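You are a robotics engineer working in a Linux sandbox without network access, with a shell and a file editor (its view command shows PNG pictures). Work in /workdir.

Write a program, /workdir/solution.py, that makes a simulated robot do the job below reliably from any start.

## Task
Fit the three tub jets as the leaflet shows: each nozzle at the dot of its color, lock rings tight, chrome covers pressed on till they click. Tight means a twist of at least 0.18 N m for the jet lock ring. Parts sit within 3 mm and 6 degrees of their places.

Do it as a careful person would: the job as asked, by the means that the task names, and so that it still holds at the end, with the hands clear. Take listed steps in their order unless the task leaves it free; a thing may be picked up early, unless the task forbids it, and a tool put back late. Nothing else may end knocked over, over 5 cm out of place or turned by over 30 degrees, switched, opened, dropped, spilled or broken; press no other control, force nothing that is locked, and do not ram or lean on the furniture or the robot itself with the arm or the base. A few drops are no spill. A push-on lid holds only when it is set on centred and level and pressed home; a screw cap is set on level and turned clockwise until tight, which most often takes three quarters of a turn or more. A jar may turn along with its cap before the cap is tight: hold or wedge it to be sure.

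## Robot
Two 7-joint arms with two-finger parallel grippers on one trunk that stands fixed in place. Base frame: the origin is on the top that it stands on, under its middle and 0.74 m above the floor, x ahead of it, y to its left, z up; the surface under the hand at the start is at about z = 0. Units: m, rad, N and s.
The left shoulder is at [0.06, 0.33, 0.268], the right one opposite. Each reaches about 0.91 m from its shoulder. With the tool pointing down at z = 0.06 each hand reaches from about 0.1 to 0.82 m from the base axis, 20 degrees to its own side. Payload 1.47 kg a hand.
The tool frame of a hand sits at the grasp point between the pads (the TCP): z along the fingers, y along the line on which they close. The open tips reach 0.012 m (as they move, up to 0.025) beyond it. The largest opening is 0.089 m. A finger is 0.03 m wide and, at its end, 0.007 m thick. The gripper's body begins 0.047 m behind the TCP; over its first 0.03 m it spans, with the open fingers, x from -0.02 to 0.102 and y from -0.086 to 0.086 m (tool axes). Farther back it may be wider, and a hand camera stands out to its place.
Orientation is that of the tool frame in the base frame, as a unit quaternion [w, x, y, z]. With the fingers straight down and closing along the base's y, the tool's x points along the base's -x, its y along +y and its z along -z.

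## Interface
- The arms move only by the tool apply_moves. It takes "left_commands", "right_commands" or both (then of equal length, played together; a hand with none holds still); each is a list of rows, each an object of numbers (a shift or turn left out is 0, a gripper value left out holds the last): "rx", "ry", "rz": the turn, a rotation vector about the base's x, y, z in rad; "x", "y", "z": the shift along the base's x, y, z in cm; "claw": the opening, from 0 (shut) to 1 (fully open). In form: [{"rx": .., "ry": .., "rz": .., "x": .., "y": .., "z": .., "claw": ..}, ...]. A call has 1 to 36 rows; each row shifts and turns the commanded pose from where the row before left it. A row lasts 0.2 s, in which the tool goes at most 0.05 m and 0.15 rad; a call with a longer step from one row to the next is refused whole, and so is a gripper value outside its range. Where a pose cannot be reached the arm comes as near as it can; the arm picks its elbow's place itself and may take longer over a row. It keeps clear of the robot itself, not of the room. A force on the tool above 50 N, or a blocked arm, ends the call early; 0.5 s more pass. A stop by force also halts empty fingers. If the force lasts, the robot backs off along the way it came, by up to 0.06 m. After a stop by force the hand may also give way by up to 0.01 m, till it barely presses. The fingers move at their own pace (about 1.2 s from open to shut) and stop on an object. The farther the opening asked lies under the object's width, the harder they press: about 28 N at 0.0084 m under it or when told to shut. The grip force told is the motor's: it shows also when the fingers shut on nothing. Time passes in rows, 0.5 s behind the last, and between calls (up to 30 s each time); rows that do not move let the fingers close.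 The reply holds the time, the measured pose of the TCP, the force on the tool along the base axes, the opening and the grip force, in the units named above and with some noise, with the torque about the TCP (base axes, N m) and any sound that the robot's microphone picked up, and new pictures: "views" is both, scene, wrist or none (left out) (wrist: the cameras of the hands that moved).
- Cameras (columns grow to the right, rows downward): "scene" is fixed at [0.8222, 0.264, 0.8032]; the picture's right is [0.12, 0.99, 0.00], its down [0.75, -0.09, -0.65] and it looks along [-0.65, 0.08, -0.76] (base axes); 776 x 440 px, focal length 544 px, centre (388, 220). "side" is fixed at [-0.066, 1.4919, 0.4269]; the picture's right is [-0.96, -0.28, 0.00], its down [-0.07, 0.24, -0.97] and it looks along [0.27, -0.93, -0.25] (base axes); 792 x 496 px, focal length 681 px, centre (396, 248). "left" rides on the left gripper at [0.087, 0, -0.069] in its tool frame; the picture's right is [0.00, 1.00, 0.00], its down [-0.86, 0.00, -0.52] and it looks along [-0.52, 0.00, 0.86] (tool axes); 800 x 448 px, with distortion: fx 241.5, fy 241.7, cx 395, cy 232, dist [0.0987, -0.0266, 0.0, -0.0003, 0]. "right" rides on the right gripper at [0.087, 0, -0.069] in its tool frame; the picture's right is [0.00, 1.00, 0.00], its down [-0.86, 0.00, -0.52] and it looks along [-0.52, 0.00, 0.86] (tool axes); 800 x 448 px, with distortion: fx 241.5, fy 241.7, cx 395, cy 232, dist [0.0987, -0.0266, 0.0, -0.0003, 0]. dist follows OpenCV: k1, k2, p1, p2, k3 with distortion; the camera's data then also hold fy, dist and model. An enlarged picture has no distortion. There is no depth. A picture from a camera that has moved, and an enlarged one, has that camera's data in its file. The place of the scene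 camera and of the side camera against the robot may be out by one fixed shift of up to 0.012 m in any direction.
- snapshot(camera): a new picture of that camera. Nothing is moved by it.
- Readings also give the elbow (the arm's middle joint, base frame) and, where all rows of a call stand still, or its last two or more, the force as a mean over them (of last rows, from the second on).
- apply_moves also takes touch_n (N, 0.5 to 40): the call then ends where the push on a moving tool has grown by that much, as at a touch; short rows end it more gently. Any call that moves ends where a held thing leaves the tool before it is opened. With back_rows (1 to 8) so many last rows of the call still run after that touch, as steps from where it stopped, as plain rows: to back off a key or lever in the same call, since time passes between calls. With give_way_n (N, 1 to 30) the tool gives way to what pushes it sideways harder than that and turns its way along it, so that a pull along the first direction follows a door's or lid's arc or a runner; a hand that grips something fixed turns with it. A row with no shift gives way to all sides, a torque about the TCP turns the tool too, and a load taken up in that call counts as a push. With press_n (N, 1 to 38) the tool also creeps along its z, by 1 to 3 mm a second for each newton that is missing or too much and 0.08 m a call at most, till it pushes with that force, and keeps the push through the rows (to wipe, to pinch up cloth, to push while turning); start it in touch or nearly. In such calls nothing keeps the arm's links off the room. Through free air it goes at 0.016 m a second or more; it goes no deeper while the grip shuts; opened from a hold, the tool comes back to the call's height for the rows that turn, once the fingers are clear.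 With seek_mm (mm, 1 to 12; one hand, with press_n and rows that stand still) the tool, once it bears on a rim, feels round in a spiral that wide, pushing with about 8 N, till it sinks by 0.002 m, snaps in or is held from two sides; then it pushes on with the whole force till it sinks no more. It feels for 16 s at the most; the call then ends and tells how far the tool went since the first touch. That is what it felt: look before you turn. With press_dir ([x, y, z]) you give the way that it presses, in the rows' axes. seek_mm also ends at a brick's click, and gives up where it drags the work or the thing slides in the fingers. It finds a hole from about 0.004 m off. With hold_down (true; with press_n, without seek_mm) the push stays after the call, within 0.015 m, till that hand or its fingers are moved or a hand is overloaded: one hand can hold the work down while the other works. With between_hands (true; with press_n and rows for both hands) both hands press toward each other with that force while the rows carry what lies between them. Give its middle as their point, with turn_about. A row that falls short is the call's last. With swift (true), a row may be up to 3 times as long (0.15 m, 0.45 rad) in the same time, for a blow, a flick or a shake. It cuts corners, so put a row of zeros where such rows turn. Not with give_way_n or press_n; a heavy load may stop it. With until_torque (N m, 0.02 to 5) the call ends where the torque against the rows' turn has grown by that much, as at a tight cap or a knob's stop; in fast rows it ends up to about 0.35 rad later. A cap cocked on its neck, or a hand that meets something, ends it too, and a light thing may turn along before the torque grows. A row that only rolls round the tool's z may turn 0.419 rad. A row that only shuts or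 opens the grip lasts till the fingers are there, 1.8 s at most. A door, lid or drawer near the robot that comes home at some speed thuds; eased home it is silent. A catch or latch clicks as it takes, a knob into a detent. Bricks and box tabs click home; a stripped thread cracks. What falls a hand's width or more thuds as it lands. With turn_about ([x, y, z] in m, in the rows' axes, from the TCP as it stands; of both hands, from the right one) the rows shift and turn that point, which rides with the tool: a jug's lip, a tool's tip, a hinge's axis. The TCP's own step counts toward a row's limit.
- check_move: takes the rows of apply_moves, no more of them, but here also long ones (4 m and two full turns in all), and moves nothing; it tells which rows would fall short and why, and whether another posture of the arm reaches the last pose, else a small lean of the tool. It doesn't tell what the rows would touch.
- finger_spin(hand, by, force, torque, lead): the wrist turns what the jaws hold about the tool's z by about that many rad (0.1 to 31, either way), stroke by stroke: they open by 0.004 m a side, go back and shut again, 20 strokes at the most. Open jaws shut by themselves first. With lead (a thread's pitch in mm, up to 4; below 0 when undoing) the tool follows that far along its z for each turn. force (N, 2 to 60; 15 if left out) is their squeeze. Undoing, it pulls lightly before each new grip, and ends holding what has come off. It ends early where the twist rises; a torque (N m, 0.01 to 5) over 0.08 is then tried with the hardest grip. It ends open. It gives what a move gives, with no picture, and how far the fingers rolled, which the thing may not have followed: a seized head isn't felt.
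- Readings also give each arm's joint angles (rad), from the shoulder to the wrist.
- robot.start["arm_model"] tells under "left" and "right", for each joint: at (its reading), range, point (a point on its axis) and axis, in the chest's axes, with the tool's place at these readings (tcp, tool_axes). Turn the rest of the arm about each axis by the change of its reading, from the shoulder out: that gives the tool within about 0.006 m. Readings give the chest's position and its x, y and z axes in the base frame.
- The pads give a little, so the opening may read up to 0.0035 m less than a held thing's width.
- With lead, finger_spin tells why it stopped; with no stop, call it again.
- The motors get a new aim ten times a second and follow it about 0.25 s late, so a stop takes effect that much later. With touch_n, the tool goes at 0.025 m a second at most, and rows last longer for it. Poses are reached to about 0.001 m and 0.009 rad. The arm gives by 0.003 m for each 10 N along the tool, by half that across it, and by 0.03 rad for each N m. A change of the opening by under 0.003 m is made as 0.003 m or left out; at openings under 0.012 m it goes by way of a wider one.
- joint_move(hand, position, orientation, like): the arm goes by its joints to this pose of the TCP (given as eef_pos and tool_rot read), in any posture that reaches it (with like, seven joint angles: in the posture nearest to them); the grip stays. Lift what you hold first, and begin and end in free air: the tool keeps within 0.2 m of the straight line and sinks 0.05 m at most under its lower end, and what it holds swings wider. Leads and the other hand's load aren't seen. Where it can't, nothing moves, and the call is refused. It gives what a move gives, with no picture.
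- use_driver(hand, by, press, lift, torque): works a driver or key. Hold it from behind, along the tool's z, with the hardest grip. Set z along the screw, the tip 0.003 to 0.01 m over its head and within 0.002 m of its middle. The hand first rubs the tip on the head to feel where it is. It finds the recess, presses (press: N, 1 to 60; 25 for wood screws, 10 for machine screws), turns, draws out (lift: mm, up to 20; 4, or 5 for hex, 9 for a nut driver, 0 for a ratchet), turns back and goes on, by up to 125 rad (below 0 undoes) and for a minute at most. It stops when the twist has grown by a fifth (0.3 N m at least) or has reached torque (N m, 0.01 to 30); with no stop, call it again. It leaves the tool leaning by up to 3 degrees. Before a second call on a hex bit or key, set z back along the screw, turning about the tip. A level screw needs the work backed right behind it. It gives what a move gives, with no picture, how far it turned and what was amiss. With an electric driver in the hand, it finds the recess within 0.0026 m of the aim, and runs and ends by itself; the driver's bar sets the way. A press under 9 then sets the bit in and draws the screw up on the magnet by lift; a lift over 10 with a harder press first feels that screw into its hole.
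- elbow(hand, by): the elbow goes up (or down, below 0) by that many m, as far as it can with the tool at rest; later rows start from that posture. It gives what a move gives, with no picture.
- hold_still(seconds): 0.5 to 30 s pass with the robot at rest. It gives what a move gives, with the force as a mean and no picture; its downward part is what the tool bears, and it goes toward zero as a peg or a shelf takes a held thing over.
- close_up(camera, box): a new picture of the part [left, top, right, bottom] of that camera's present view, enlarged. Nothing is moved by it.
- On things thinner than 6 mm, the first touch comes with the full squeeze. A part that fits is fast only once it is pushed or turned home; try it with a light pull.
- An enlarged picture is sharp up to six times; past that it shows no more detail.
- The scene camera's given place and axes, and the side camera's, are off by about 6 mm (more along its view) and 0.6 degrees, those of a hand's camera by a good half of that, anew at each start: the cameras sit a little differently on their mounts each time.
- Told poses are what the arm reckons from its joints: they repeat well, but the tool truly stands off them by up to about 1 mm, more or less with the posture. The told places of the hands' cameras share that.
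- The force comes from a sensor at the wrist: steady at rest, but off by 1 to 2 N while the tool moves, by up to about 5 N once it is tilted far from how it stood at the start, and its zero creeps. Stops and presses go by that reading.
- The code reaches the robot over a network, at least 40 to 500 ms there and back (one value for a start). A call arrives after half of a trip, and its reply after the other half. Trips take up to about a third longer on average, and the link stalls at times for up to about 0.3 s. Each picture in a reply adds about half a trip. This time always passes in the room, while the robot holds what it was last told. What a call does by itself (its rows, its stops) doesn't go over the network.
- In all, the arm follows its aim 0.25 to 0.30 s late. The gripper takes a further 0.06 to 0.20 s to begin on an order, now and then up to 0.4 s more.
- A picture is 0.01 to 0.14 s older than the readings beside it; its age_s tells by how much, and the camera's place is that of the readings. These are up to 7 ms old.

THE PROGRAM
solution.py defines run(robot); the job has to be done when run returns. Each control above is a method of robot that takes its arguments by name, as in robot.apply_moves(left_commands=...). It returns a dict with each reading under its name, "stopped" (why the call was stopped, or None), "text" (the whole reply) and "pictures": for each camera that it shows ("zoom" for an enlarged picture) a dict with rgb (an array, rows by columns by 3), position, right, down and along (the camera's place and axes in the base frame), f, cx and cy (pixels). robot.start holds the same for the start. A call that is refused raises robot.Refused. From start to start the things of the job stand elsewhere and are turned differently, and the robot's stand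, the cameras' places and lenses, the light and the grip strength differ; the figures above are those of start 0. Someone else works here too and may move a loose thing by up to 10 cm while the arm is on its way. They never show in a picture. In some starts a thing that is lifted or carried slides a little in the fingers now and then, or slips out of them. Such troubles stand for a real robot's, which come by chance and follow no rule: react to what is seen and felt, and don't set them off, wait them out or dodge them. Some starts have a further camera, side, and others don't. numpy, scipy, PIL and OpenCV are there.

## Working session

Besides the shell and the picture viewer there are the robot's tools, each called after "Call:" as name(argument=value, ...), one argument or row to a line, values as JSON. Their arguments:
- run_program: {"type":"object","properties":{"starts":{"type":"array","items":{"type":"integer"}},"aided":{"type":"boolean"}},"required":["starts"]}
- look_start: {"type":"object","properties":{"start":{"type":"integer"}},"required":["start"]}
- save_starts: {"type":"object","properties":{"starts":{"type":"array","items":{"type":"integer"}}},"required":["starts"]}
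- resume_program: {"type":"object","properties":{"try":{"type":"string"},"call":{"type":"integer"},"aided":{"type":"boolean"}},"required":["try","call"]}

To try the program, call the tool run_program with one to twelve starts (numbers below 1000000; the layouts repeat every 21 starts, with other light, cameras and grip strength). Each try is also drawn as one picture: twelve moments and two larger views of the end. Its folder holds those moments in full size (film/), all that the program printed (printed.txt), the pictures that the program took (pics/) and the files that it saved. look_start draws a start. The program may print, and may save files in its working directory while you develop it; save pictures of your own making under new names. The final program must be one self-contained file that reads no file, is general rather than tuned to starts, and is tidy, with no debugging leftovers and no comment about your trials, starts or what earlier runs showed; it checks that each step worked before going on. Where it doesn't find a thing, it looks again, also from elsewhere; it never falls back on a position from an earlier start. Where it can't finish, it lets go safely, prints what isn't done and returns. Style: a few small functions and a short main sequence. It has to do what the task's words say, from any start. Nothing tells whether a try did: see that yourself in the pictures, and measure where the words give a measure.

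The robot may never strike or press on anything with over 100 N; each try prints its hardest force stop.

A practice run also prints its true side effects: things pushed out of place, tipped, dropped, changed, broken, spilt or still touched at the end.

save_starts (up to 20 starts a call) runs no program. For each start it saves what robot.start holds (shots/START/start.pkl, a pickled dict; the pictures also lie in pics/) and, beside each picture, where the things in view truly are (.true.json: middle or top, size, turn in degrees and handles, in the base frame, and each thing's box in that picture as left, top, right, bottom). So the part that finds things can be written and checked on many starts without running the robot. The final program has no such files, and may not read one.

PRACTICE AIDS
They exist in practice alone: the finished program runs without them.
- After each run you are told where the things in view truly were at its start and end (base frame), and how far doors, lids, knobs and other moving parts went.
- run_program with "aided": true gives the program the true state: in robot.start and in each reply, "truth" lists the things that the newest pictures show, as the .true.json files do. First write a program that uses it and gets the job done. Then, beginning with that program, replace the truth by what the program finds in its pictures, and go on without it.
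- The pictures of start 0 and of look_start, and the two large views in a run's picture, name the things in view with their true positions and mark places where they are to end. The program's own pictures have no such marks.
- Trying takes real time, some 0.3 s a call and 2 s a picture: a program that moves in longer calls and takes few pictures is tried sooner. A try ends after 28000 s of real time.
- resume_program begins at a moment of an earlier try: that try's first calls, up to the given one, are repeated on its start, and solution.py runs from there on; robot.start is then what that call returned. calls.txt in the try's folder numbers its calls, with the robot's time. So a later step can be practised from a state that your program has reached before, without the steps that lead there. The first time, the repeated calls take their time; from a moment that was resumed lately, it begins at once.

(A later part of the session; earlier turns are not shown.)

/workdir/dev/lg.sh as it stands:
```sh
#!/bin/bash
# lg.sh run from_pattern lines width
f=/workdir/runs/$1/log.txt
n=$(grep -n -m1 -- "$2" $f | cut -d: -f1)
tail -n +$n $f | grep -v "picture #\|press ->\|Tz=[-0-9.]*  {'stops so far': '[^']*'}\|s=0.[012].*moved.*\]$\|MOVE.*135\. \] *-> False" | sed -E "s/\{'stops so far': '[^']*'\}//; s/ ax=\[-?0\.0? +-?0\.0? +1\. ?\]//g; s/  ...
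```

Call:
run_program(
  starts=[42,43,44,45,46,47,48,49,50,51,52,53],
)

```text
start 42: the program ran to its end; ended at 1140 s after 476 calls; force stops 0; side effects: none; picture: runs/033_start42/film.png
truly, at the start (base frame, m): blue jet nozzle middle [0.22, 0.669, 0.035], turned -157.0 degrees; jet gasket middle [0.213, 0.135, 0.017], turned -90.0 degrees; yellow jet nozzle middle [0.161, 0.568, 0.035], turned 11.0 degrees; jet gasket middle [0.258, 0.05, 0.017], turned -90.0 degrees; grey jet nozzle middle [0.257, 0.575, 0.035], turned 31.0 degrees; jet gasket middle [0.303, 0.135, 0.017], turned -90.0 degrees; jet lock ring middle [0.429, 0.598, 0.015], turned -170.0 degrees; chrome jet cover middle [0.382, 0.286, 0.021], turned 135.0 degrees; jet lock ring middle [0.427, 0.499, 0.015], turned 41.0 degrees; chrome jet cover middle [0.408, 0.16, 0.021], turned -16.0 degrees; jet lock ring middle [0.409, 0.407, 0.015], turned -1.0 degrees; chrome jet cover middle [0.408, 0.04, 0.021], turned -62.0 degrees; jet panel middle [0.253, 0.35, 0.039], turned -90.0 degrees; tub jets leaflet middle [0.6, 0.35, 0.133], turned -90.0 degrees; tub jets board middle [0.328, 0.35, 0.007], turned -90.0 degrees; teal pajama top middle [0.31, -0.228, 0.022], its own corners (two of the hem, then the upper outer ends) [[0.333, -0.279, 0.003], [0.304, -0.224, 0.002], [0.372, -0.196, 0.001], [0.195, -0.272, 0.002]], the middle of its top edge [0.275, -0.183, 0.002], 22% lying open
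truly, at the end (base frame, m): blue jet nozzle middle [0.251, 0.449, 0.067], turned -139.0 degrees; jet gasket middle [0.252, 0.249, 0.059], turned -56.0 degrees; yellow jet nozzle middle [0.252, 0.35, 0.067], turned -5.0 degrees; jet gasket middle [0.253, 0.45, 0.059], turned -1.0 degrees; grey jet nozzle middle [0.251, 0.25, 0.067], turned 2.0 degrees; jet gasket middle [0.252, 0.35, 0.059], turned -27.0 degrees; jet lock ring middle [0.252, 0.45, 0.069], turned -141.0 degrees; chrome jet cover middle [0.251, 0.249, 0.071], turned 170.0 degrees; jet lock ring middle [0.251, 0.35, 0.069], turned 64.0 degrees; chrome jet cover middle [0.251, 0.35, 0.071], turned 65.0 degrees; jet lock ring middle [0.251, 0.25, 0.069], turned 3.0 degrees; chrome jet cover middle [0.252, 0.45, 0.071], turned 57.0 degrees; jet panel middle [0.251, 0.35, 0.039], turned -90.0 degrees; tub jets board middle [0.328, 0.35, 0.007], turned -90.0 degrees; teal pajama top middle [0.31, -0.228, 0.022], its own corners (two of the hem, then the upper outer ends) [[0.333, -0.279, 0.003], [0.304, -0.224, 0.002], [0.372, -0.196, 0.001], [0.195, -0.272, 0.002]], the middle of its top edge [0.275, -0.183, 0.002], 22% lying open; tub jets leaflet middle [0.6, 0.35, 0.133], turned -90.0 degrees

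start 43: the program ran to its end; ended at 906 s after 422 calls; force stops 0; side effects: none; picture: runs/033_start43/film.png
truly, at the start (base frame, m): blue jet nozzle middle [0.325, 0.674, 0.035], turned 29.0 degrees; jet gasket middle [0.213, 0.135, 0.017], turned -90.0 degrees; yellow jet nozzle middle [0.116, 0.491, 0.028], turned -71.0 degrees; jet gasket middle [0.258, 0.05, 0.017], turned -90.0 degrees; grey jet nozzle middle [0.277, 0.546, 0.035], turned -32.0 degrees; jet gasket middle [0.303, 0.135, 0.017], turned -90.0 degrees; jet lock ring middle [0.433, 0.604, 0.015], turned -178.0 degrees; chrome jet cover middle [0.393, 0.301, 0.021], turned -173.0 degrees; jet lock ring middle [0.361, 0.505, 0.015], turned -132.0 degrees; chrome jet cover middle [0.366, 0.205, 0.021], turned -75.0 degrees; jet lock ring middle [0.403, 0.43, 0.015], turned -90.0 degrees; chrome jet cover middle [0.423, 0.019, 0.021], turned 159.0 degrees; jet panel middle [0.253, 0.35, 0.039], turned -90.0 degrees; tub jets board middle [0.328, 0.35, 0.007], turned -90.0 degrees; tub jets leaflet middle [0.6, 0.35, 0.133], turned -90.0 degrees; teal pajama top middle [0.31, -0.228, 0.022], its own corners (two of the hem, then the upper outer ends) [[0.333, -0.279, 0.003], [0.304, -0.224, 0.002], [0.372, -0.196, 0.001], [0.195, -0.272, 0.002]], the middle of its top edge [0.275, -0.183, 0.002], 22% lying open
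truly, at the end (base frame, m): blue jet nozzle middle [0.253, 0.45, 0.067], turned 56.0 degrees; jet gasket middle [0.254, 0.35, 0.059], turned -27.0 degrees; yellow jet nozzle middle [0.253, 0.35, 0.067], turned -89.0 degrees; jet gasket middle [0.253, 0.451, 0.059], turned -1.0 degrees; grey jet nozzle middle [0.253, 0.25, 0.067], turned -89.0 degrees; jet gasket middle [0.253, 0.25, 0.06], turned -56.0 degrees; jet lock ring middle [0.253, 0.45, 0.069], turned -149.0 degrees; chrome jet cover middle [0.253, 0.35, 0.071], turned -121.0 degrees; jet lock ring middle [0.253, 0.25, 0.069], turned -141.0 degrees; chrome jet cover middle [0.253, 0.25, 0.071], turned -31.0 degrees; jet lock ring middle [0.253, 0.35, 0.069], turned -65.0 degrees; chrome jet cover middle [0.253, 0.45, 0.071], turned -84.0 degrees; jet panel middle [0.253, 0.35, 0.039], turned -90.0 degrees; tub jets board middle [0.328, 0.35, 0.007], turned -90.0 degrees; teal pajama top middle [0.31, -0.228, 0.022], its own corners (two of the hem, then the upper outer ends) [[0.333, -0.279, 0.003], [0.304, -0.224, 0.002], [0.372, -0.196, 0.001], [0.195, -0.272, 0.002]], the middle of its top edge [0.275, -0.183, 0.002], 22% lying open; tub jets leaflet middle [0.6, 0.35, 0.133], turned -90.0 degrees

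start 44: the program ran to its end; ended at 927 s after 422 calls; force stops 0; side effects: none; picture: runs/033_start44/film.png
truly, at the start (base frame, m): blue jet nozzle middle [0.241, 0.691, 0.035], turned -65.0 degrees; jet gasket middle [0.213, 0.135, 0.017], turned -90.0 degrees; yellow jet nozzle middle [0.218, 0.575, 0.035], turned -90.0 degrees; jet gasket middle [0.258, 0.05, 0.017], turned -90.0 degrees; grey jet nozzle middle [0.27, 0.591, 0.035], turned 108.0 degrees; jet gasket middle [0.303, 0.135, 0.017], turned -90.0 degrees; jet lock ring middle [0.403, 0.6, 0.015], turned -90.0 degrees; chrome jet cover middle [0.403, 0.28, 0.021], turned -90.0 degrees; jet lock ring middle [0.434, 0.511, 0.015], turned -145.0 degrees; chrome jet cover middle [0.403, 0.19, 0.021], turned -90.0 degrees; jet lock ring middle [0.366, 0.411, 0.015], turned -130.0 degrees; chrome jet cover middle [0.375, 0.095, 0.021], turned 83.0 degrees; jet panel middle [0.253, 0.35, 0.039], turned -90.0 degrees; tub jets board middle [0.328, 0.35, 0.007], turned -90.0 degrees; tub jets leaflet middle [0.6, 0.35, 0.133], turned -90.0 degrees; teal pajama top middle [0.31, -0.228, 0.022], its own corners (two of the hem, then the upper outer ends) [[0.333, -0.279, 0.003], [0.304, -0.224, 0.002], [0.372, -0.196, 0.001], [0.195, -0.272, 0.002]], the middle of its top edge [0.275, -0.183, 0.002], 22% lying open
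truly, at the end (base frame, m): blue jet nozzle middle [0.251, 0.451, 0.067], turned -46.0 degrees; jet gasket middle [0.253, 0.25, 0.059], turned -56.0 degrees; yellow jet nozzle middle [0.252, 0.351, 0.067], turned -103.0 degrees; jet gasket middle [0.252, 0.451, 0.059], turned -1.0 degrees; grey jet nozzle middle [0.252, 0.25, 0.067], turned 87.0 degrees; jet gasket middle [0.252, 0.351, 0.059], turned -27.0 degrees; jet lock ring middle [0.252, 0.451, 0.069], turned -72.0 degrees; chrome jet cover middle [0.252, 0.251, 0.071], turned -57.0 degrees; jet lock ring middle [0.252, 0.351, 0.069], turned -142.0 degrees; chrome jet cover middle [0.252, 0.351, 0.071], turned -19.0 degrees; jet lock ring middle [0.252, 0.251, 0.069], turned -125.0 degrees; chrome jet cover middle [0.252, 0.451, 0.071], turned -160.0 degrees; jet panel middle [0.252, 0.351, 0.039], turned -90.0 degrees; tub jets board middle [0.328, 0.35, 0.007], turned -90.0 degrees; teal pajama top middle [0.31, -0.228, 0.022], its own corners (two of the hem, then the upper outer ends) [[0.333, -0.279, 0.003], [0.304, -0.224, 0.002], [0.372, -0.196, 0.001], [0.195, -0.272, 0.002]], the middle of its top edge [0.275, -0.183, 0.002], 22% lying open; tub jets leaflet middle [0.6, 0.35, 0.133], turned -90.0 degrees

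start 45: the program ran to its end; ended at 985 s after 507 calls; force stops 0; side effects: none; picture: runs/033_start45/film.png
truly, at the start (base frame, m): blue jet nozzle middle [0.268, 0.575, 0.035], turned -179.0 degrees; jet gasket middle [0.213, 0.035, 0.017], turned -90.0 degrees; yellow jet nozzle middle [0.11, 0.499, 0.014], turned -85.0 degrees; jet gasket middle [0.258, -0.05, 0.017], turned -90.0 degrees; grey jet nozzle middle [0.265, 0.501, 0.035], turned 9.0 degrees; jet gasket middle [0.303, 0.035, 0.017], turned -90.0 degrees; jet lock ring middle [0.443, 0.498, 0.015], turned 42.0 degrees; chrome jet cover middle [0.424, 0.179, 0.021], turned -139.0 degrees; jet lock ring middle [0.403, 0.415, 0.015], turned -90.0 degrees; chrome jet cover middle [0.375, 0.09, 0.021], turned 170.0 degrees; jet lock ring middle [0.374, 0.33, 0.015], turned -111.0 degrees; chrome jet cover middle [0.436, -0.002, 0.021], turned -111.0 degrees; jet panel middle [0.253, 0.25, 0.039], turned -90.0 degrees; tub jets leaflet middle [0.6, 0.25, 0.133], turned -90.0 degrees; tub jets board middle [0.328, 0.25, 0.007], turned -90.0 degrees
truly, at the end (base frame, m): blue jet nozzle middle [0.253, 0.349, 0.067], turned -173.0 degrees; jet gasket middle [0.254, 0.35, 0.06], turned -27.0 degrees; yellow jet nozzle middle [0.253, 0.25, 0.067], turned -111.0 degrees; jet gasket middle [0.254, 0.25, 0.059], turned -56.0 degrees; grey jet nozzle middle [0.253, 0.15, 0.067], turned -27.0 degrees; jet gasket middle [0.253, 0.15, 0.059], turned -76.0 degrees; jet lock ring middle [0.253, 0.25, 0.069], turned 45.0 degrees; chrome jet cover middle [0.253, 0.35, 0.071], turned -57.0 degrees; jet lock ring middle [0.253, 0.15, 0.069], turned -99.0 degrees; chrome jet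 cover middle [0.253, 0.15, 0.071], turned -147.0 degrees; jet lock ring middle [0.253, 0.35, 0.07], turned -58.0 degrees; chrome jet cover middle [0.253, 0.25, 0.071], turned -48.0 degrees; jet panel middle [0.253, 0.25, 0.039], turned -90.0 degrees; tub jets board middle [0.328, 0.25, 0.007], turned -90.0 degrees; teal pajama top middle [0.31, -0.328, 0.022], its own corners (two of the hem, then the upper outer ends) [[0.333, -0.379, 0.003], [0.304, -0.324, 0.002], [0.372, -0.296, 0.001], [0.195, -0.372, 0.002]], the middle of its top edge [0.275, -0.283, 0.002], 22% lying open; tub jets leaflet middle [0.6, 0.25, 0.133], turned -90.0 degrees

start 46: the program ran to its end; ended at 1091 s after 498 calls; force stops 0; side effects: none; picture: runs/033_start46/film.png
truly, at the start (base frame, m): blue jet nozzle middle [0.317, 0.634, 0.035], turned -142.0 degrees; jet gasket middle [0.213, 0.135, 0.017], turned -90.0 degrees; yellow jet nozzle middle [0.226, 0.596, 0.035], turned -45.0 degrees; jet gasket middle [0.258, 0.05, 0.017], turned -90.0 degrees; grey jet nozzle middle [0.307, 0.58, 0.035], turned 31.0 degrees; jet gasket middle [0.303, 0.135, 0.017], turned -90.0 degrees; jet lock ring middle [0.403, 0.6, 0.015], turned -90.0 degrees; chrome jet cover middle [0.375, 0.293, 0.021], turned 8.0 degrees; jet lock ring middle [0.412, 0.516, 0.015], turned -90.0 degrees; chrome jet cover middle [0.431, 0.133, 0.021], turned -157.0 degrees; jet lock ring middle [0.403, 0.43, 0.015], turned -90.0 degrees; chrome jet cover middle [0.41, 0.042, 0.021], turned -21.0 degrees; jet panel middle [0.253, 0.35, 0.039], turned -90.0 degrees; tub jets board middle [0.328, 0.35, 0.007], turned -90.0 degrees; tub jets leaflet middle [0.6, 0.35, 0.133], turned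 -90.0 degrees; teal pajama top middle [0.31, -0.228, 0.022], its own corners (two of the hem, then the upper outer ends) [[0.333, -0.279, 0.003], [0.304, -0.224, 0.002], [0.372, -0.196, 0.001], [0.195, -0.272, 0.002]], the middle of its top edge [0.275, -0.183, 0.002], 22% lying open
truly, at the end (base frame, m): blue jet nozzle middle [0.252, 0.45, 0.067], turned -115.0 degrees; jet gasket middle [0.249, 0.25, 0.06], turned -68.0 degrees; yellow jet nozzle middle [0.25, 0.35, 0.067], turned -54.0 degrees; jet gasket middle [0.253, 0.451, 0.059], turned -2.0 degrees; grey jet nozzle middle [0.248, 0.25, 0.067], turned 3.0 degrees; jet gasket middle [0.251, 0.351, 0.059], turned -40.0 degrees; jet lock ring middle [0.252, 0.45, 0.069], turned -56.0 degrees; chrome jet cover middle [0.249, 0.25, 0.071], turned 41.0 degrees; jet lock ring middle [0.25, 0.35, 0.069], turned -78.0 degrees; chrome jet cover middle [0.25, 0.35, 0.071], turned -75.0 degrees; jet lock ring middle [0.249, 0.25, 0.069], turned -91.0 degrees; chrome jet cover middle [0.252, 0.45, 0.071], turned 90.0 degrees; jet panel middle [0.25, 0.35, 0.039], turned -91.0 degrees; tub jets board middle [0.328, 0.35, 0.007], turned -90.0 degrees; teal pajama top middle [0.31, -0.228, 0.022], its own corners (two of the hem, then the upper outer ends) [[0.333, -0.279, 0.003], [0.304, -0.224, 0.002], [0.372, -0.196, 0.001], [0.195, -0.272, 0.002]], the middle of its top edge [0.275, -0.183, 0.002], 22% lying open; tub jets leaflet middle [0.6, 0.35, 0.133], turned -90.0 degrees

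start 47: the program ran to its end; ended at 939 s after 458 calls; force stops 0; side effects: none; picture: runs/033_start47/film.png
truly, at the start (base frame, m): blue jet nozzle middle [0.236, 0.649, 0.035], turned -67.0 degrees; jet gasket middle [0.213, 0.135, 0.017], turned -90.0 degrees; yellow jet nozzle middle [0.164, 0.572, 0.035], turned -150.0 degrees; jet gasket middle [0.258, 0.05, 0.017], turned -90.0 degrees; grey jet nozzle middle [0.259, 0.581, 0.035], turned -176.0 degrees; jet gasket middle [0.303, 0.135, 0.017], turned -90.0 degrees; jet lock ring middle [0.403, 0.6, 0.015], turned -90.0 degrees; chrome jet cover middle [0.435, 0.303, 0.021], turned 44.0 degrees; jet lock ring middle [0.434, 0.529, 0.015], turned -137.0 degrees; chrome jet cover middle [0.371, 0.196, 0.021], turned -175.0 degrees; jet lock ring middle [0.418, 0.398, 0.015], turned -91.0 degrees; chrome jet cover middle [0.417, 0.079, 0.021], turned -155.0 degrees; jet panel middle [0.253, 0.35, 0.039], turned -90.0 degrees; tub jets board middle [0.328, 0.35, 0.007], turned -90.0 degrees; tub jets leaflet middle [0.601, 0.352, 0.133], turned -90.0 degrees; teal pajama top middle [0.31, -0.228, 0.022], its own corners (two of the hem, then the upper outer ends) [[0.333, -0.279, 0.003], [0.304, -0.224, 0.002], [0.372, -0.196, 0.001], [0.195, -0.272, 0.002]], the middle of its top edge [0.275, -0.183, 0.002], 22% lying open
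truly, at the end (base frame, m): blue jet nozzle middle [0.251, 0.451, 0.067], turned -50.0 degrees; jet gasket middle [0.253, 0.25, 0.06], turned -56.0 degrees; yellow jet nozzle middle [0.253, 0.35, 0.067], turned -168.0 degrees; jet gasket middle [0.252, 0.451, 0.059], turned -3.0 degrees; grey jet nozzle middle [0.252, 0.25, 0.067], turned 159.0 degrees; jet gasket middle [0.253, 0.351, 0.059], turned -28.0 degrees; jet lock ring middle [0.252, 0.45, 0.069], turned -61.0 degrees; chrome jet cover middle [0.253, 0.35, 0.071], turned 144.0 degrees; jet lock ring middle [0.252, 0.35, 0.069], turned -147.0 degrees; chrome jet cover middle [0.253, 0.25, 0.071], turned -133.0 degrees; jet lock ring middle [0.253, 0.25, 0.069], turned -81.0 degrees; chrome jet cover middle [0.252, 0.45, 0.071], turned -10.0 degrees; jet panel middle [0.252, 0.35, 0.039], turned -90.0 degrees; tub jets board middle [0.328, 0.35, 0.007], turned -90.0 degrees; teal pajama top middle [0.31, -0.228, 0.022], its own corners (two of the hem, then the upper outer ends) [[0.333, -0.279, 0.003], [0.304, -0.224, 0.002], [0.372, -0.196, 0.001], [0.195, -0.272, 0.002]], the middle of its top edge [0.275, -0.183, 0.002], 22% lying open; tub jets leaflet middle [0.601, 0.352, 0.133], turned -90.0 degrees

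start 48: the program ran to its end; ended at 1049 s after 454 calls; force stops 0; side effects: none; picture: runs/033_start48/film.png
truly, at the start (base frame, m): blue jet nozzle middle [0.195, 0.656, 0.035], turned 29.0 degrees; jet gasket middle [0.213, 0.135, 0.017], turned -90.0 degrees; yellow jet nozzle middle [0.108, 0.438, 0.028], turned 43.0 degrees; jet gasket middle [0.258, 0.05, 0.017], turned -90.0 degrees; grey jet nozzle middle [0.196, 0.564, 0.035], turned -50.0 degrees; jet gasket middle [0.303, 0.135, 0.017], turned -90.0 degrees; jet lock ring middle [0.403, 0.6, 0.015], turned -90.0 degrees; chrome jet cover middle [0.403, 0.28, 0.021], turned -90.0 degrees; jet lock ring middle [0.368, 0.53, 0.015], turned 172.0 degrees; chrome jet cover middle [0.403, 0.19, 0.021], turned -90.0 degrees; jet lock ring middle [0.361, 0.404, 0.015], turned 3.0 degrees; chrome jet cover middle [0.378, 0.075, 0.021], turned -137.0 degrees; teal pajama top middle [0.31, -0.228, 0.022], its own corners (two of the hem, then the upper outer ends) [[0.333, -0.279, 0.003], [0.304, -0.224, 0.002], [0.372, -0.196, 0.001], [0.195, -0.272, 0.002]], the middle of its top edge [0.275, -0.183, 0.002], 22% lying open; jet panel middle [0.253, 0.35, 0.039], turned -90.0 degrees; tub jets board middle [0.328, 0.35, 0.007], turned -90.0 degrees; tub jets leaflet middle [0.6, 0.35, 0.133], turned -90.0 degrees
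truly, at the end (base frame, m): blue jet nozzle middle [0.252, 0.449, 0.067], turned 35.0 degrees; jet gasket middle [0.252, 0.25, 0.059], turned -67.0 degrees; yellow jet nozzle middle [0.252, 0.35, 0.067], turned 30.0 degrees; jet gasket middle [0.253, 0.45, 0.059], turned -1.0 degrees; grey jet nozzle middle [0.252, 0.25, 0.067], turned -87.0 degrees; jet gasket middle [0.253, 0.35, 0.059], turned -38.0 degrees; jet lock ring middle [0.252, 0.45, 0.069], turned -61.0 degrees; chrome jet cover middle [0.252, 0.25, 0.071], turned -57.0 degrees; jet lock ring middle [0.252, 0.35, 0.069], turned -175.0 degrees; chrome jet cover middle [0.252, 0.35, 0.071], turned -19.0 degrees; jet lock ring middle [0.252, 0.25, 0.069], turned 7.0 degrees; chrome jet cover middle [0.253, 0.45, 0.071], turned -19.0 degrees; jet panel middle [0.252, 0.35, 0.039], turned -90.0 degrees; tub jets board middle [0.328, 0.35, 0.007], turned -90.0 degrees; teal pajama top middle [0.31, -0.228, 0.022], its own corners (two of the hem, then the upper outer ends) [[0.333, -0.279, 0.003], [0.304, -0.224, 0.002], [0.372, -0.196, 0.001], [0.195, -0.272, 0.002]], the middle of its top edge [0.275, -0.183, 0.002], 22% lying open; tub jets leaflet middle [0.6, 0.35, 0.133], turned -90.0 degrees

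start 49: the program ran to its end; ended at 1156 s after 495 calls; force stops 0; side effects: none; picture: runs/033_start49/film.png
truly, at the start (base frame, m): blue jet nozzle middle [0.265, 0.509, 0.035], turned -124.0 degrees; jet gasket middle [0.213, 0.035, 0.017], turned -90.0 degrees; yellow jet nozzle middle [0.162, 0.489, 0.035], turned -63.0 degrees; jet gasket middle [0.258, -0.05, 0.017], turned -90.0 degrees; grey jet nozzle middle [0.211, 0.467, 0.035], turned -109.0 degrees; jet gasket middle [0.303, 0.035, 0.017], turned -90.0 degrees; jet lock ring middle [0.377, 0.488, 0.015], turned -156.0 degrees; chrome jet cover middle [0.376, 0.196, 0.021], turned -10.0 degrees; jet lock ring middle [0.437, 0.411, 0.015], turned -94.0 degrees; chrome jet cover middle [0.383, 0.093, 0.021], turned -73.0 degrees; jet lock ring middle [0.384, 0.319, 0.015], turned -47.0 degrees; chrome jet cover middle [0.444, -0.059, 0.021], turned 70.0 degrees; jet panel middle [0.253, 0.25, 0.039], turned -90.0 degrees; tub jets board middle [0.328, 0.25, 0.007], turned -90.0 degrees; tub jets leaflet middle [0.6, 0.25, 0.133], turned -90.0 degrees
truly, at the end (base frame, m): blue jet nozzle middle [0.253, 0.35, 0.067], turned -111.0 degrees; jet gasket middle [0.253, 0.35, 0.06], turned -38.0 degrees; yellow jet nozzle middle [0.253, 0.25, 0.067], turned -45.0 degrees; jet gasket middle [0.253, 0.15, 0.059], turned -76.0 degrees; grey jet nozzle middle [0.253, 0.15, 0.067], turned -147.0 degrees; jet gasket middle [0.254, 0.25, 0.059], turned -56.0 degrees; jet lock ring middle [0.253, 0.15, 0.069], turned 168.0 degrees; chrome jet cover middle [0.253, 0.35, 0.071], turned 61.0 degrees; jet lock ring middle [0.253, 0.25, 0.069], turned -117.0 degrees; chrome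 jet cover middle [0.253, 0.25, 0.071], turned -6.0 degrees; jet lock ring middle [0.253, 0.35, 0.069], turned 1.0 degrees; chrome jet cover middle [0.253, 0.15, 0.071], turned 123.0 degrees; jet panel middle [0.253, 0.25, 0.039], turned -90.0 degrees; tub jets board middle [0.329, 0.25, 0.007], turned -90.0 degrees; teal pajama top middle [0.31, -0.328, 0.022], its own corners (two of the hem, then the upper outer ends) [[0.333, -0.379, 0.003], [0.304, -0.324, 0.002], [0.372, -0.296, 0.001], [0.195, -0.372, 0.002]], the middle of its top edge [0.275, -0.283, 0.002], 22% lying open; tub jets leaflet middle [0.6, 0.25, 0.133], turned -90.0 degrees

start 50: the program ran to its end; ended at 1000 s after 444 calls; force stops 0; side effects: none; picture: runs/033_start50/film.png
truly, at the start (base frame, m): blue jet nozzle middle [0.307, 0.684, 0.035], turned 100.0 degrees; jet gasket middle [0.213, 0.135, 0.017], turned -90.0 degrees; yellow jet nozzle middle [0.163, 0.539, 0.035], turned 91.0 degrees; jet gasket middle [0.258, 0.05, 0.017], turned -90.0 degrees; grey jet nozzle middle [0.222, 0.581, 0.035], turned 129.0 degrees; jet gasket middle [0.303, 0.135, 0.017], turned -90.0 degrees; jet lock ring middle [0.437, 0.602, 0.015], turned 68.0 degrees; chrome jet cover middle [0.403, 0.28, 0.021], turned -90.0 degrees; jet lock ring middle [0.376, 0.523, 0.015], turned 127.0 degrees; chrome jet cover middle [0.425, 0.196, 0.021], turned -104.0 degrees; jet lock ring middle [0.403, 0.43, 0.015], turned -90.0 degrees; chrome jet cover middle [0.422, 0.045, 0.021], turned 31.0 degrees; tub jets leaflet middle [0.6, 0.35, 0.133], turned -90.0 degrees; teal pajama top middle [0.31, -0.228, 0.022], its own corners (two of the hem, then the upper outer ends)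 [[0.333, -0.279, 0.003], [0.304, -0.224, 0.002], [0.372, -0.196, 0.001], [0.195, -0.272, 0.002]], the middle of its top edge [0.275, -0.183, 0.002], 22% lying open
truly, at the end (base frame, m): blue jet nozzle middle [0.253, 0.451, 0.067], turned 117.0 degrees; jet gasket middle [0.253, 0.451, 0.059], turned -1.0 degrees; yellow jet nozzle middle [0.252, 0.35, 0.067], turned 76.0 degrees; jet gasket middle [0.252, 0.251, 0.059], turned -55.0 degrees; grey jet nozzle middle [0.251, 0.251, 0.067], turned 91.0 degrees; jet gasket middle [0.253, 0.351, 0.059], turned -27.0 degrees; jet lock ring middle [0.251, 0.25, 0.069], turned 43.0 degrees; chrome jet cover middle [0.253, 0.451, 0.071], turned 6.0 degrees; jet lock ring middle [0.253, 0.45, 0.069], turned 166.0 degrees; chrome jet cover middle [0.252, 0.35, 0.071], turned -23.0 degrees; jet lock ring middle [0.252, 0.35, 0.069], turned -62.0 degrees; chrome jet cover middle [0.251, 0.25, 0.071], turned 94.0 degrees; jet panel middle [0.252, 0.35, 0.039], turned -90.0 degrees; tub jets board middle [0.328, 0.35, 0.007], turned -90.0 degrees; teal pajama top middle [0.31, -0.228, 0.022], its own corners (two of the hem, then the upper outer ends) [[0.333, -0.279, 0.003], [0.304, -0.224, 0.002], [0.372, -0.196, 0.001], [0.195, -0.272, 0.002]], the middle of its top edge [0.275, -0.183, 0.002], 22% lying open; tub jets leaflet middle [0.6, 0.35, 0.133], turned -90.0 degrees

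start 51: the program ran to its end; ended at 930 s after 451 calls; force stops 0; side effects: none; picture: runs/033_start51/film.png
truly, at the start (base frame, m): blue jet nozzle middle [0.181, 0.778, 0.028], turned -10.0 degrees; jet gasket middle [0.213, 0.135, 0.017], turned -90.0 degrees; yellow jet nozzle middle [0.235, 0.56, 0.035], turned 1.0 degrees; jet gasket middle [0.258, 0.05, 0.017], turned -90.0 degrees; grey jet nozzle middle [0.33, 0.559, 0.035], turned 42.0 degrees; jet gasket middle [0.303, 0.135, 0.017], turned -90.0 degrees; jet lock ring middle [0.403, 0.6, 0.015], turned -90.0 degrees; chrome jet cover middle [0.403, 0.28, 0.021], turned -90.0 degrees; jet lock ring middle [0.397, 0.525, 0.015], turned 56.0 degrees; chrome jet cover middle [0.405, 0.211, 0.021], turned 0.0 degrees; jet lock ring middle [0.419, 0.447, 0.015], turned 5.0 degrees; chrome jet cover middle [0.374, 0.11, 0.021], turned 5.0 degrees; tub jets leaflet middle [0.6, 0.35, 0.133], turned -90.0 degrees; tub jets board middle [0.328, 0.35, 0.007], turned -90.0 degrees; jet panel middle [0.253, 0.35, 0.039], turned -90.0 degrees; teal pajama top middle [0.31, -0.228, 0.022], its own corners (two of the hem, then the upper outer ends) [[0.333, -0.279, 0.003], [0.304, -0.224, 0.002], [0.372, -0.196, 0.001], [0.195, -0.272, 0.002]], the middle of its top edge [0.275, -0.183, 0.002], 22% lying open
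truly, at the end (base frame, m): blue jet nozzle middle [0.253, 0.45, 0.067], turned -2.0 degrees; jet gasket middle [0.254, 0.25, 0.06], turned -56.0 degrees; yellow jet nozzle middle [0.253, 0.35, 0.067], turned 6.0 degrees; jet gasket middle [0.254, 0.45, 0.06], turned -1.0 degrees; grey jet nozzle middle [0.253, 0.25, 0.067], turned 23.0 degrees; jet gasket middle [0.254, 0.35, 0.059], turned -27.0 degrees; jet lock ring middle [0.253, 0.45, 0.069], turned -55.0 degrees; chrome jet cover middle [0.254, 0.25, 0.071], turned -7.0 degrees; jet lock ring middle [0.253, 0.35, 0.069], turned 62.0 degrees; chrome jet cover middle [0.254, 0.35, 0.071], turned 74.0 degrees; jet lock ring middle [0.253, 0.25, 0.069], turned 5.0 degrees; chrome jet cover middle [0.253, 0.45, 0.071], turned 122.0 degrees; jet panel middle [0.253, 0.35, 0.039], turned -90.0 degrees; tub jets board middle [0.328, 0.35, 0.007], turned -90.0 degrees; teal pajama top middle [0.31, -0.228, 0.022], its own corners (two of the hem, then the upper outer ends) [[0.333, -0.279, 0.003], [0.304, -0.224, 0.002], [0.372, -0.196, 0.001], [0.195, -0.272, 0.002]], the middle of its top edge [0.275, -0.183, 0.002], 22% lying open; tub jets leaflet middle [0.6, 0.35, 0.133], turned -90.0 degrees

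start 52: the program ran to its end; ended at 1176 s after 478 calls; force stops 0; side effects: none; picture: runs/033_start52/film.png
truly, at the start (base frame, m): blue jet nozzle middle [0.164, 0.739, 0.028], turned -111.0 degrees; jet gasket middle [0.213, 0.135, 0.017], turned -90.0 degrees; yellow jet nozzle middle [0.107, 0.557, 0.028], turned -152.0 degrees; jet gasket middle [0.258, 0.05, 0.017], turned -90.0 degrees; grey jet nozzle middle [0.287, 0.582, 0.035], turned -81.0 degrees; jet gasket middle [0.303, 0.135, 0.017], turned -90.0 degrees; jet lock ring middle [0.365, 0.585, 0.015], turned 28.0 degrees; chrome jet cover middle [0.396, 0.29, 0.021], turned -96.0 degrees; jet lock ring middle [0.403, 0.515, 0.015], turned -90.0 degrees; chrome jet cover middle [0.442, 0.181, 0.021], turned -150.0 degrees; jet lock ring middle [0.403, 0.43, 0.015], turned -90.0 degrees; chrome jet cover middle [0.403, 0.1, 0.021], turned -90.0 degrees; teal pajama top middle [0.31, -0.228, 0.022], its own corners (two of the hem, then the upper outer ends) [[0.333, -0.279, 0.003], [0.304, -0.224, 0.002], [0.372, -0.196, 0.001], [0.195, -0.272, 0.002]], the middle of its top edge [0.275, -0.183, 0.002], 22% lying open; folded pajama top middle [0.577, -0.264, 0.031], turned 1.0 degrees; jet panel middle [0.253, 0.35, 0.039], turned -90.0 degrees; tub jets leaflet middle [0.6, 0.35, 0.133], turned -90.0 degrees
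truly, at the end (base frame, m): blue jet nozzle middle [0.252, 0.451, 0.067], turned -84.0 degrees; jet gasket middle [0.253, 0.25, 0.059], turned -57.0 degrees; yellow jet nozzle middle [0.252, 0.351, 0.067], turned 180.0 degrees; jet gasket middle [0.253, 0.451, 0.059], turned -1.0 degrees; grey jet nozzle middle [0.252, 0.251, 0.067], turned -108.0 degrees; jet gasket middle [0.253, 0.351, 0.059], turned -28.0 degrees; jet lock ring middle [0.253, 0.451, 0.069], turned 64.0 degrees; chrome jet cover middle [0.252, 0.251, 0.071], turned -63.0 degrees; jet lock ring middle [0.252, 0.351, 0.069], turned -77.0 degrees; chrome jet cover middle [0.253, 0.351, 0.071], turned -48.0 degrees; jet lock ring middle [0.252, 0.251, 0.069], turned -101.0 degrees; chrome jet cover middle [0.253, 0.451, 0.071], turned 18.0 degrees; jet panel middle [0.252, 0.351, 0.039], turned -90.0 degrees; tub jets board middle [0.328, 0.35, 0.007], turned -90.0 degrees; teal pajama top middle [0.31, -0.228, 0.022], its own corners (two of the hem, then the upper outer ends) [[0.333, -0.279, 0.003], [0.304, -0.224, 0.002], [0.372, -0.196, 0.001], [0.195, -0.272, 0.002]], the middle of its top edge [0.275, -0.183, 0.002], 22% lying open; tub jets leaflet middle [0.6, 0.35, 0.133], turned -90.0 degrees

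start 53: the program ran to its end; ended at 1004 s after 484 calls; force stops 0; side effects: none; picture: runs/033_start53/film.png
truly, at the start (base frame, m): blue jet nozzle middle [0.296, 0.672, 0.035], turned -23.0 degrees; jet gasket middle [0.213, 0.135, 0.017], turned -90.0 degrees; yellow jet nozzle middle [0.189, 0.574, 0.035], turned -44.0 degrees; jet gasket middle [0.258, 0.05, 0.017], turned -90.0 degrees; grey jet nozzle middle [0.267, 0.553, 0.035], turned -107.0 degrees; jet gasket middle [0.303, 0.135, 0.017], turned -90.0 degrees; jet lock ring middle [0.403, 0.6, 0.015], turned -90.0 degrees; chrome jet cover middle [0.428, 0.305, 0.021], turned -72.0 degrees; jet lock ring middle [0.386, 0.494, 0.015], turned 78.0 degrees; chrome jet cover middle [0.386, 0.219, 0.021], turned 160.0 degrees; jet lock ring middle [0.364, 0.4, 0.015], turned -175.0 degrees; chrome jet cover middle [0.428, 0.032, 0.021], turned 96.0 degrees; teal pajama top middle [0.31, -0.228, 0.022], its own corners (two of the hem, then the upper outer ends) [[0.333, -0.279, 0.003], [0.304, -0.224, 0.002], [0.372, -0.196, 0.001], [0.195, -0.272, 0.002]], the middle of its top edge [0.275, -0.183, 0.002], 22% lying open
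truly, at the end (base frame, m): blue jet nozzle middle [0.252, 0.451, 0.067], turned -6.0 degrees; jet gasket middle [0.251, 0.25, 0.059], turned -67.0 degrees; yellow jet nozzle middle [0.252, 0.35, 0.067], turned -54.0 degrees; jet gasket middle [0.253, 0.451, 0.059], turned 0.0 degrees; grey jet nozzle middle [0.251, 0.25, 0.067], turned -142.0 degrees; jet gasket middle [0.252, 0.35, 0.06], turned -38.0 degrees; jet lock ring middle [0.252, 0.35, 0.069], turned -80.0 degrees; chrome jet cover middle [0.252, 0.35, 0.071], turned -16.0 degrees; jet lock ring middle [0.253, 0.45, 0.069], turned 147.0 degrees; chrome jet cover middle [0.251, 0.25, 0.071], turned -157.0 degrees; jet lock ring middle [0.251, 0.25, 0.069], turned -169.0 degrees; chrome jet cover middle [0.253, 0.45, 0.071], turned -146.0 degrees; jet panel middle [0.252, 0.35, 0.039], turned -91.0 degrees; tub jets board middle [0.328, 0.35, 0.007], turned -90.0 degrees; teal pajama top middle [0.31, -0.228, 0.022], its own corners (two of the hem, then the upper outer ends) [[0.333, -0.279, 0.003], [0.304, -0.224, 0.002], [0.372, -0.196, 0.001], [0.195, -0.272, 0.002]], the middle of its top edge [0.275, -0.183, 0.002], 22% lying open; tub jets leaflet middle [0.6, 0.35, 0.133], turned -90.0 degrees
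```

```bash
cd /workdir; python3 dev/sum.py 033 | cut -c1-420; cat runs/033_start*/printed.txt | sort | uniq -c | head; cp -r src dev/src033
```

```text
033_start42 1139.7s | @0: scanx10 | grey gasket@111: MOVEFAILx1 centrex1 | yellow gasket@175: centrex1 | blue cover@445: popx1 MOVEFAILx1
033_start43 905.7s | @0: scanx6 | yellow gasket@105: MOVEFAILx1 | grey gasket@144: MOVEFAILx1 | yellow cover@331: MOVEFAILx1 | blue cover@387: scanx4 MOVEFAILx1
033_start44 926.7s | @0: scanx10 | grey gasket@111: MOVEFAILx1 | yellow gasket@151: MOVEFAILx1 | yellow ring@265: MOVEFAILx1 | grey cover@337: MOVEFAILx1 | yellow cover@365: MOVEFAILx1 | blue cover@393: MOVEFAILx1
033_start45 985.2s | blue nozzle@23: easex2 | grey nozzle@49: easex2 | yellow nozzle@76: stand_upx2 takex3 put_downx2 easex2 | blue gasket@141: scanx5 MOVEFAILx1 | grey gasket@189: MOVEFAILx1 | yellow gasket@228: MOVEFAILx1 centrex1 | yellow ring@366: takex2 | blue cover@418: MOVEFAILx1 | grey cover@446: MOVEFAILx2 | yellow cover@474: MOVEFAILx1
033_start46 1090.6s | @0: scanx10 | grey gasket@111: MOVEFAILx1 centrex1 | yellow gasket@175: MOVEFAILx1 | blue gasket@215: MOVEFAILx1 | grey cover@364: MOVEFAILx1 | yellow cover@392: scanx6 MOVEFAILx1 | blue cover@430: scanx6 takex3 set_onx2 thudx1 NOSETx1 MOVEFAILx1
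033_start47 938.6s | @0: scanx10 | grey nozzle@37: easex2 | grey gasket@113: MOVEFAILx1 | blue gasket@191: MOVEFAILx1 | grey cover@339: MOVEFAILx1 | yellow cover@367: MOVEFAILx1 | blue cover@395: scanx6 takex2 set_onx2 thudx1 NOSETx1 popx1 snap, popx1 MOVEFAILx1
033_start48 1048.9s | @0: scanx14 | grey gasket@119: MOVEFAILx1 | yellow gasket@158: centrex1 | blue gasket@222: MOVEFAILx1 | grey cover@369: MOVEFAILx1 | blue cover@425: MOVEFAILx1
033_start49 1156.1s | blue gasket@93: scanx5 MOVEFAILx1 centrex1 | yellow gasket@164: MOVEFAILx1 centrex1 | grey gasket@228: MOVEFAILx1 centrex1 | grey ring@363: MOVEFAILx1 | blue cover@399: easex3 MOVEFAILx1 | yellow cover@434: MOVEFAILx1 | grey cover@462: MOVEFAILx1
033_start50 999.6s | @0: scanx6 | yellow nozzle@53: easex2 | grey nozzle@80: easex2 | blue gasket@107: MOVEFAILx1 centrex1 | grey gasket@210: MOVEFAILx1 | blue cover@359: MOVEFAILx1 | yellow cover@387: MOVEFAILx1 | grey cover@415: MOVEFAILx1
033_start51 930.2s | @0: scanx12 | grey gasket@115: MOVEFAILx1 centrex1 | yellow gasket@179: MOVEFAILx1 | blue gasket@219: MOVEFAILx1 | grey cover@366: MOVEFAILx1 | yellow cover@394: MOVEFAILx1 | blue cover@422: MOVEFAILx1
033_start52 1175.9s | @0: scanx10 | blue nozzle@87: scanx4 takex2 set_onx2 thudx1 NOSETx1 | grey gasket@141: MOVEFAILx1 | blue gasket@220: MOVEFAILx1 centrex1 | grey cover@393: MOVEFAILx1 | yellow cover@421: MOVEFAILx1 | blue cover@449: MOVEFAILx1
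033_start53 1004.1s | @0: scanx15 | grey nozzle@47: easex2 | grey gasket@123: MOVEFAILx1 | yellow gasket@163: centrex1 | blue gasket@227: MOVEFAILx1 | yellow ring@302: takex2 | grey cover@383: MOVEFAILx1 | yellow cover@411: MOVEFAILx1 | blue cover@439: scanx9 MOVEFAILx1
```

```bash
cd /workdir; dev/lg.sh 033_start42 "^445.*mount blue cover" 60 170 | grep -v "fit <" | tail -14; echo; dev/lg.sh 033_start47 "mount blue cover" 70 170 | grep -v "fit <stem"
```

```text
456 apply 5 p=[408.7 40. 31.7] w=0.0691 ff=0.2 F=[0.1, 0.6, 0.1] 
457 apply p=[408.8 40. 32.] w=0.0563 ff=27.6 F=[0.2, 0.5, 0.4] 
458 take -> <cover [408.7 40.2 7.7] s=0.53>
458 set_on blue <cover [408.7 40.2 7.7] s=0.53> 0
462 in_hand -> [0.3 -0. -24.4]
464 apply 3 p=[252.2 450.1 84.3] w=0.0563 ff=27.1 F=[1.0, 0.9, -0.6] row 21: touch 
465 apply ease p=[252. 450.3 82.9] w=0.0563 ff=27.4 F=[-0.2, 0.2, 4.7] {'heard': 'pop'}
465 set_on -> True
466 apply p=[251.9 450.3 82.9] w=0.0684 ff=0.0 F=[0.3, 0.6, -0.1] {'heard': 'snap'}
472 apply 4 p=[251.7 450.5 110.8] w=0.0239 ff=0.1 F=[0.0, 0.5, 0.9] row 12: touch 
472 press (cover) -> 0.0015
473 apply ease p=[254.1 450.6 109.7] w=0.0229 ff=0.0 F=[-1.8, -7.2, 17.8] {'heard': 'snap'}
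475 mount -> True
476 end cpu 39

395 mount blue cover
398 scan 0.9s 
400 scan 0.7s <cover [418.1 78.7 7.1] s=0.40>
402 scan 0.6s <cover [417.3 78.7 6.8] s=0.44>
403 best_grip -> (5.5851, 0)
403 take <cover [417.3 78.7 6.8] s=0.44> 5.5851 0
406 fit <cover [417. 78.7 6.7] s=0.46> moved [-0.3 0.1 -0.1]
408 apply 5 p=[416.8 78.8 31.5] w=0.0692 ff=0.1 F=[0.3, -0.4, 0.3] 
409 apply p=[417.7 78.9 31.7] w=0.0559 ff=27.7 F=[0.2, -0.6, 0.4] 
410 take -> <cover [417. 78.7 6.7] s=0.46>
410 set_on blue <cover [417. 78.7 6.7] s=0.46> 0
412 apply p=[407.2 226.9 138.7] w=0.0232 ff=1.3 F=[0.2, -1.0, 0.2] row 5: LEFT {'heard': 'thud'}
417 set_on -> False
425 apply 4 p=[251.6 450.6 102.5] w=0.0239 ff=0.1 F=[0.2, -0.8, 0.6] row 16: touch {'heard': 'pop'}
425 press (cover) -> -0.0068
426 apply p=[251. 450.4 190.] w=0.0239 ff=0.0 F=[0.3, -0.5, 0.1] {'heard': 'snap'}
428 scan 0.8s 
430 scan 0.8s <cover [448.4 216.1 7.4] s=0.50>
432 scan 0.6s <cover [448.4 216.7 6.9] s=0.41>
433 best_grip -> (5.2360, 0)
433 take <cover [448.4 216.7 6.9] s=0.41> 5.2360 0
436 fit <cover [448.4 216.8 7.] s=0.50> moved [-0.1 0.1 0.]
438 apply 5 p=[448.5 216.9 32.] w=0.0692 ff=0.0 F=[0.5, -0.6, 0.3] 
439 apply p=[448.6 216.9 32.2] w=0.0555 ff=27.4 F=[0.7, -0.6, 0.5] 
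440 take -> <cover [448.4 216.8 7.] s=0.50>
440 set_on blue <cover [448.4 216.8 7.] s=0.50> 0
444 fit <cover [243.4 411.1 116.4] s=0.42> moved [0.2 -0.1 1.5]
444 fit <cover [243.3 410.5 116.1] ax=[0. 0.01 1.] s=0.50> moved [0.1 -0.7 1.2]
444 in_hand -> [0.2 -0.1 -22.9]
446 apply 3 p=[251.9 451. 83.9] w=0.0551 ff=25.6 F=[2.6, 0.7, -1.4] row 21: touch 
447 apply ease p=[252. 450.7 80.8] w=0.0551 ff=25.6 F=[0.6, -1.0, 5.4] 
447 set_on -> True
454 apply 4 p=[251.7 449.9 110.9] w=0.0236 ff=0.0 F=[0.4, -0.7, 0.9] row 12: touch 
454 press (cover) -> 0.0016
455 apply ease p=[252.9 450.1 109.6] w=0.0247 ff=2.8 F=[-5.6, -5.6, 19.7] {'heard': 'snap, pop'}
456 apply p=[250.8 450.1 126.7] w=0.0236 ff=0.0 F=[0.6, -0.4, 0.1] {'heard': 'snap'}
457 mount -> True
458 end cpu 41
```

```bash
cd /workdir; dev/lg.sh 033_start46 "mount blue cover" 48 190 | grep -v "fit <stem"; echo;  dev/lg.sh 033_start52 "mount blue nozzle" 34 190 | grep -v "fit <so"
```

```text
430 mount blue cover
433 scan 0.6s <cover [410.9 41.9 7.4] s=0.42>
434 best_grip -> (5.5851, 0)
434 take <cover [410.9 41.9 7.4] s=0.42> 5.5851 0
437 take -> None
440 scan 0.8s <cover [425. 121.7 7.2] s=0.46>
442 scan 0.6s <cover [425.4 122.1 7.7] s=0.46>
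443 best_grip -> (5.7596, 0)
443 take <cover [425.4 122.1 7.7] s=0.46> 5.7596 0
446 fit <cover [424.4 122.6 6.8] s=0.53> moved [-1. 0.5 -0.9]
448 apply 5 p=[424.8 122.7 31.7] w=0.0692 ff=0.0 F=[-0.1, -1.3, -1.0] 
449 apply p=[424.9 122.8 31.9] w=0.0564 ff=27.0 F=[-0.1, -1.5, -0.8] 
450 take -> <cover [424.4 122.6 6.8] s=0.53>
450 set_on blue <cover [424.4 122.6 6.8] s=0.53> 0
452 apply p=[410.5 227.7 139.] w=0.0213 ff=0.9 F=[0.4, -0.9, -0.9] row 4: LEFT {'heard': 'thud'}
457 set_on -> False
465 apply 4 p=[251.9 450.8 102.2] w=0.0236 ff=0.1 F=[-0.4, -1.6, -0.4] row 17: touch 
465 press (cover) -> -0.0071
468 scan 0.9s 
470 scan 0.7s <cover [439.4 187.2 7.8] s=0.46>
472 scan 0.6s <cover [439.2 188.1 8.] s=0.47>
473 best_grip -> (5.4105, 0)
473 take <cover [439.2 188.1 8.] s=0.47> 5.4105 0
476 fit <cover [438.6 188.1 7.] s=0.52> moved [-0.7 -0.1 -1.]
478 apply 5 p=[438.7 188.2 31.6] w=0.0692 ff=0.0 F=[-0.1, -1.5, -1.2] 
479 apply p=[438.9 188.3 31.9] w=0.0568 ff=27.8 F=[0.1, -1.7, -0.9] 
480 take -> <cover [438.6 188.1 7.] s=0.52>
480 set_on blue <cover [438.6 188.1 7.] s=0.52> 0
484 fit <cover [243.3 411.2 114.4] s=0.52> moved [-0.5 -0.5 -0.9]
484 fit <cover [243.2 411. 114.2] ax=[0. 0.01 1.] s=0.53> moved [-0.6 -0.7 -1.1]
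484 in_hand -> [-0.5 -0.5 -25.3]
486 apply 3 p=[252.7 450.6 83.4] w=0.0568 ff=27.2 F=[-0.5, -2.1, 0.1] row 21: touch 
487 apply ease p=[252.2 450.7 83.2] w=0.0568 ff=26.8 F=[0.5, -1.9, 5.3] 
487 set_on -> True
494 apply 4 p=[251.8 450.4 110.5] w=0.0245 ff=0.0 F=[-0.2, -2.1, 0.1] row 12: touch 
494 press (cover) -> 0.0012
495 apply ease p=[254. 450.4 109.3] w=0.0192 ff=2.4 F=[-4.3, -9.5, 21.3] {'heard': 'snap'}
497 mount -> True
498 end cpu 47

87 mount blue nozzle
90 scan 1.2s <nozzle blue [162.8 739.2 1.3] s=0.51>
91 best_grip -> (1.3963, 0)
91 take <nozzle blue [162.8 739.2 1.3] s=0.51> 1.3963 0
94 fit <nozzle blue [163. 738.3 -0.4] s=0.65> moved [0.1 -0.9 -1.7]
96 apply 5 p=[162.9 737.8 57.7] w=0.036 ff=0.0 F=[-0.2, -0.2, 0.0] 
97 apply p=[163. 737.9 57.8] w=0.0176 ff=28.6 F=[0.2, -0.3, 0.1] 
98 take -> <nozzle blue [163. 738.3 -0.4] s=0.65>
98 set_on blue <nozzle blue [163. 738.3 -0.4] s=0.65> 0
100 apply p=[264.4 545.6 172.5] w=0.0 ff=22.9 F=[-0.4, 0.0, -0.1] row 7: LEFT {'heard': 'thud'}
105 set_on -> False
112 apply 4 p=[252.4 449.9 103.] w=0.0 ff=22.1 F=[0.0, -0.5, 0.1] 
112 press (nozzle) -> -0.0160
115 scan 1.5s <gasket [213.6 134.9 13.4] s=0.58 bar=0.00>
117 scan 1.5s <lock ring [364.7 586.2 7.4] s=0.70> <nozzle blue [251.1 607.9 3.8] s=0.46>
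119 scan 1.2s <nozzle blue [250.4 609.7 9.6] s=0.52> <lock ring [364.5 585.7 8.2] s=0.80>
120 best_grip -> (1.0472, 0)
120 take <nozzle blue [250.4 609.7 9.6] s=0.52> 1.0472 0
123 fit <nozzle blue [249.7 608.9 6.9] s=0.62> moved [-0.7 -0.8 -2.7]
125 apply 5 p=[249.9 609.2 65.5] w=0.036 ff=0.0 F=[-0.3, -0.3, 0.0] 
126 apply p=[249.9 609.3 65.6] w=0.0176 ff=27.0 F=[-0.1, -0.3, -0.1] 
127 take -> <nozzle blue [249.7 608.9 6.9] s=0.62>
127 set_on blue <nozzle blue [249.7 608.9 6.9] s=0.62> 0
131 fit <nozzle [244.1 410.5 113.6] s=0.45> moved [-0.1 -0.6 -1.4]
131 fit <nozzle [244. 410.4 113.2] ax=[-0. -0.01 1.] s=0.45> moved [-0.2 -0.7 -1.8]
131 in_hand -> [-0.1 -0.6 -59.4]
133 apply 3 p=[252.8 450.7 97.8] w=0.0176 ff=28.1 F=[-0.2, -0.5, 0.6] row 27: touch 
134 apply ease p=[252.5 450.6 97.8] w=0.0176 ff=27.7 F=[-0.6, -1.9, 6.7] 
134 set_on -> True
141 apply 4 p=[252.5 450.2 118.9] w=0.0 ff=20.1 F=[0.1, -0.4, 0.7] row 12: touch 
141 press (nozzle) -> -0.0001
141 mount -> True
```

```bash
cd /workdir; for f in runs/03[13]_start*/log.txt runs/027_start*/log.txt; do awk -v f=$f '/ mount [a-z]+ /&&!/->/{st=$NF} /heard/{match($0,/heard.: .[a-z, ]*/); print st, substr($0,RSTART+9,RLENGTH-9)}' $f; done | sort | uniq -c; for s in 42 43 44 45 46 47 48 49 50 51 52 53; do echo -n "$s: "; awk '/mount .* cover/{printf " | "; c=1} c&&/press \(cover/{printf "%s ", $NF} c&&/heard/{match($0,/heard.: .[a-z, ]*/); printf "[%s] ", substr($0,RSTART+9,RLENGTH-9)}' runs/033_start$s/log.txt; echo; done
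```

```text
      8 cover pop
    103 cover snap
      1 cover snap, pop
      2 cover thud
      1 nozzle thud
42:  | 0.0016 [snap]  | 0.0012 [snap]  | [pop] [snap] 0.0015 [snap] 
43:  | 0.0015 [snap]  | 0.0014 [snap]  | 0.0014 [snap] 
44:  | 0.0012 [snap]  | 0.0012 [snap]  | 0.0013 [snap] 
45:  | 0.0017 [snap]  | 0.0012 [snap]  | 0.0013 [snap] 
46:  | 0.0014 [snap]  | 0.0012 [snap]  | [thud] -0.0071 0.0012 [snap] 
47:  | 0.0014 [snap]  | 0.0018 [snap]  | [thud] [pop] -0.0068 [snap] 0.0016 [snap, pop] [snap] 
48:  | 0.0015 [snap]  | 0.0013 [snap]  | 0.0014 [snap] 
49:  | 0.0009 0.0009 [snap]  | 0.0008 [snap]  | 0.0011 [snap] 
50:  | 0.0012 [snap]  | 0.0014 [snap]  | 0.0011 [snap] 
51:  | 0.0010 [snap]  | 0.0012 [snap]  | 0.0011 [snap] 
52:  | 0.0010 [snap]  | 0.0010 [snap]  | 0.0007 [snap] 
53:  | 0.0014 [snap]  | 0.0014 [snap]  | 0.0010 [snap] 
```

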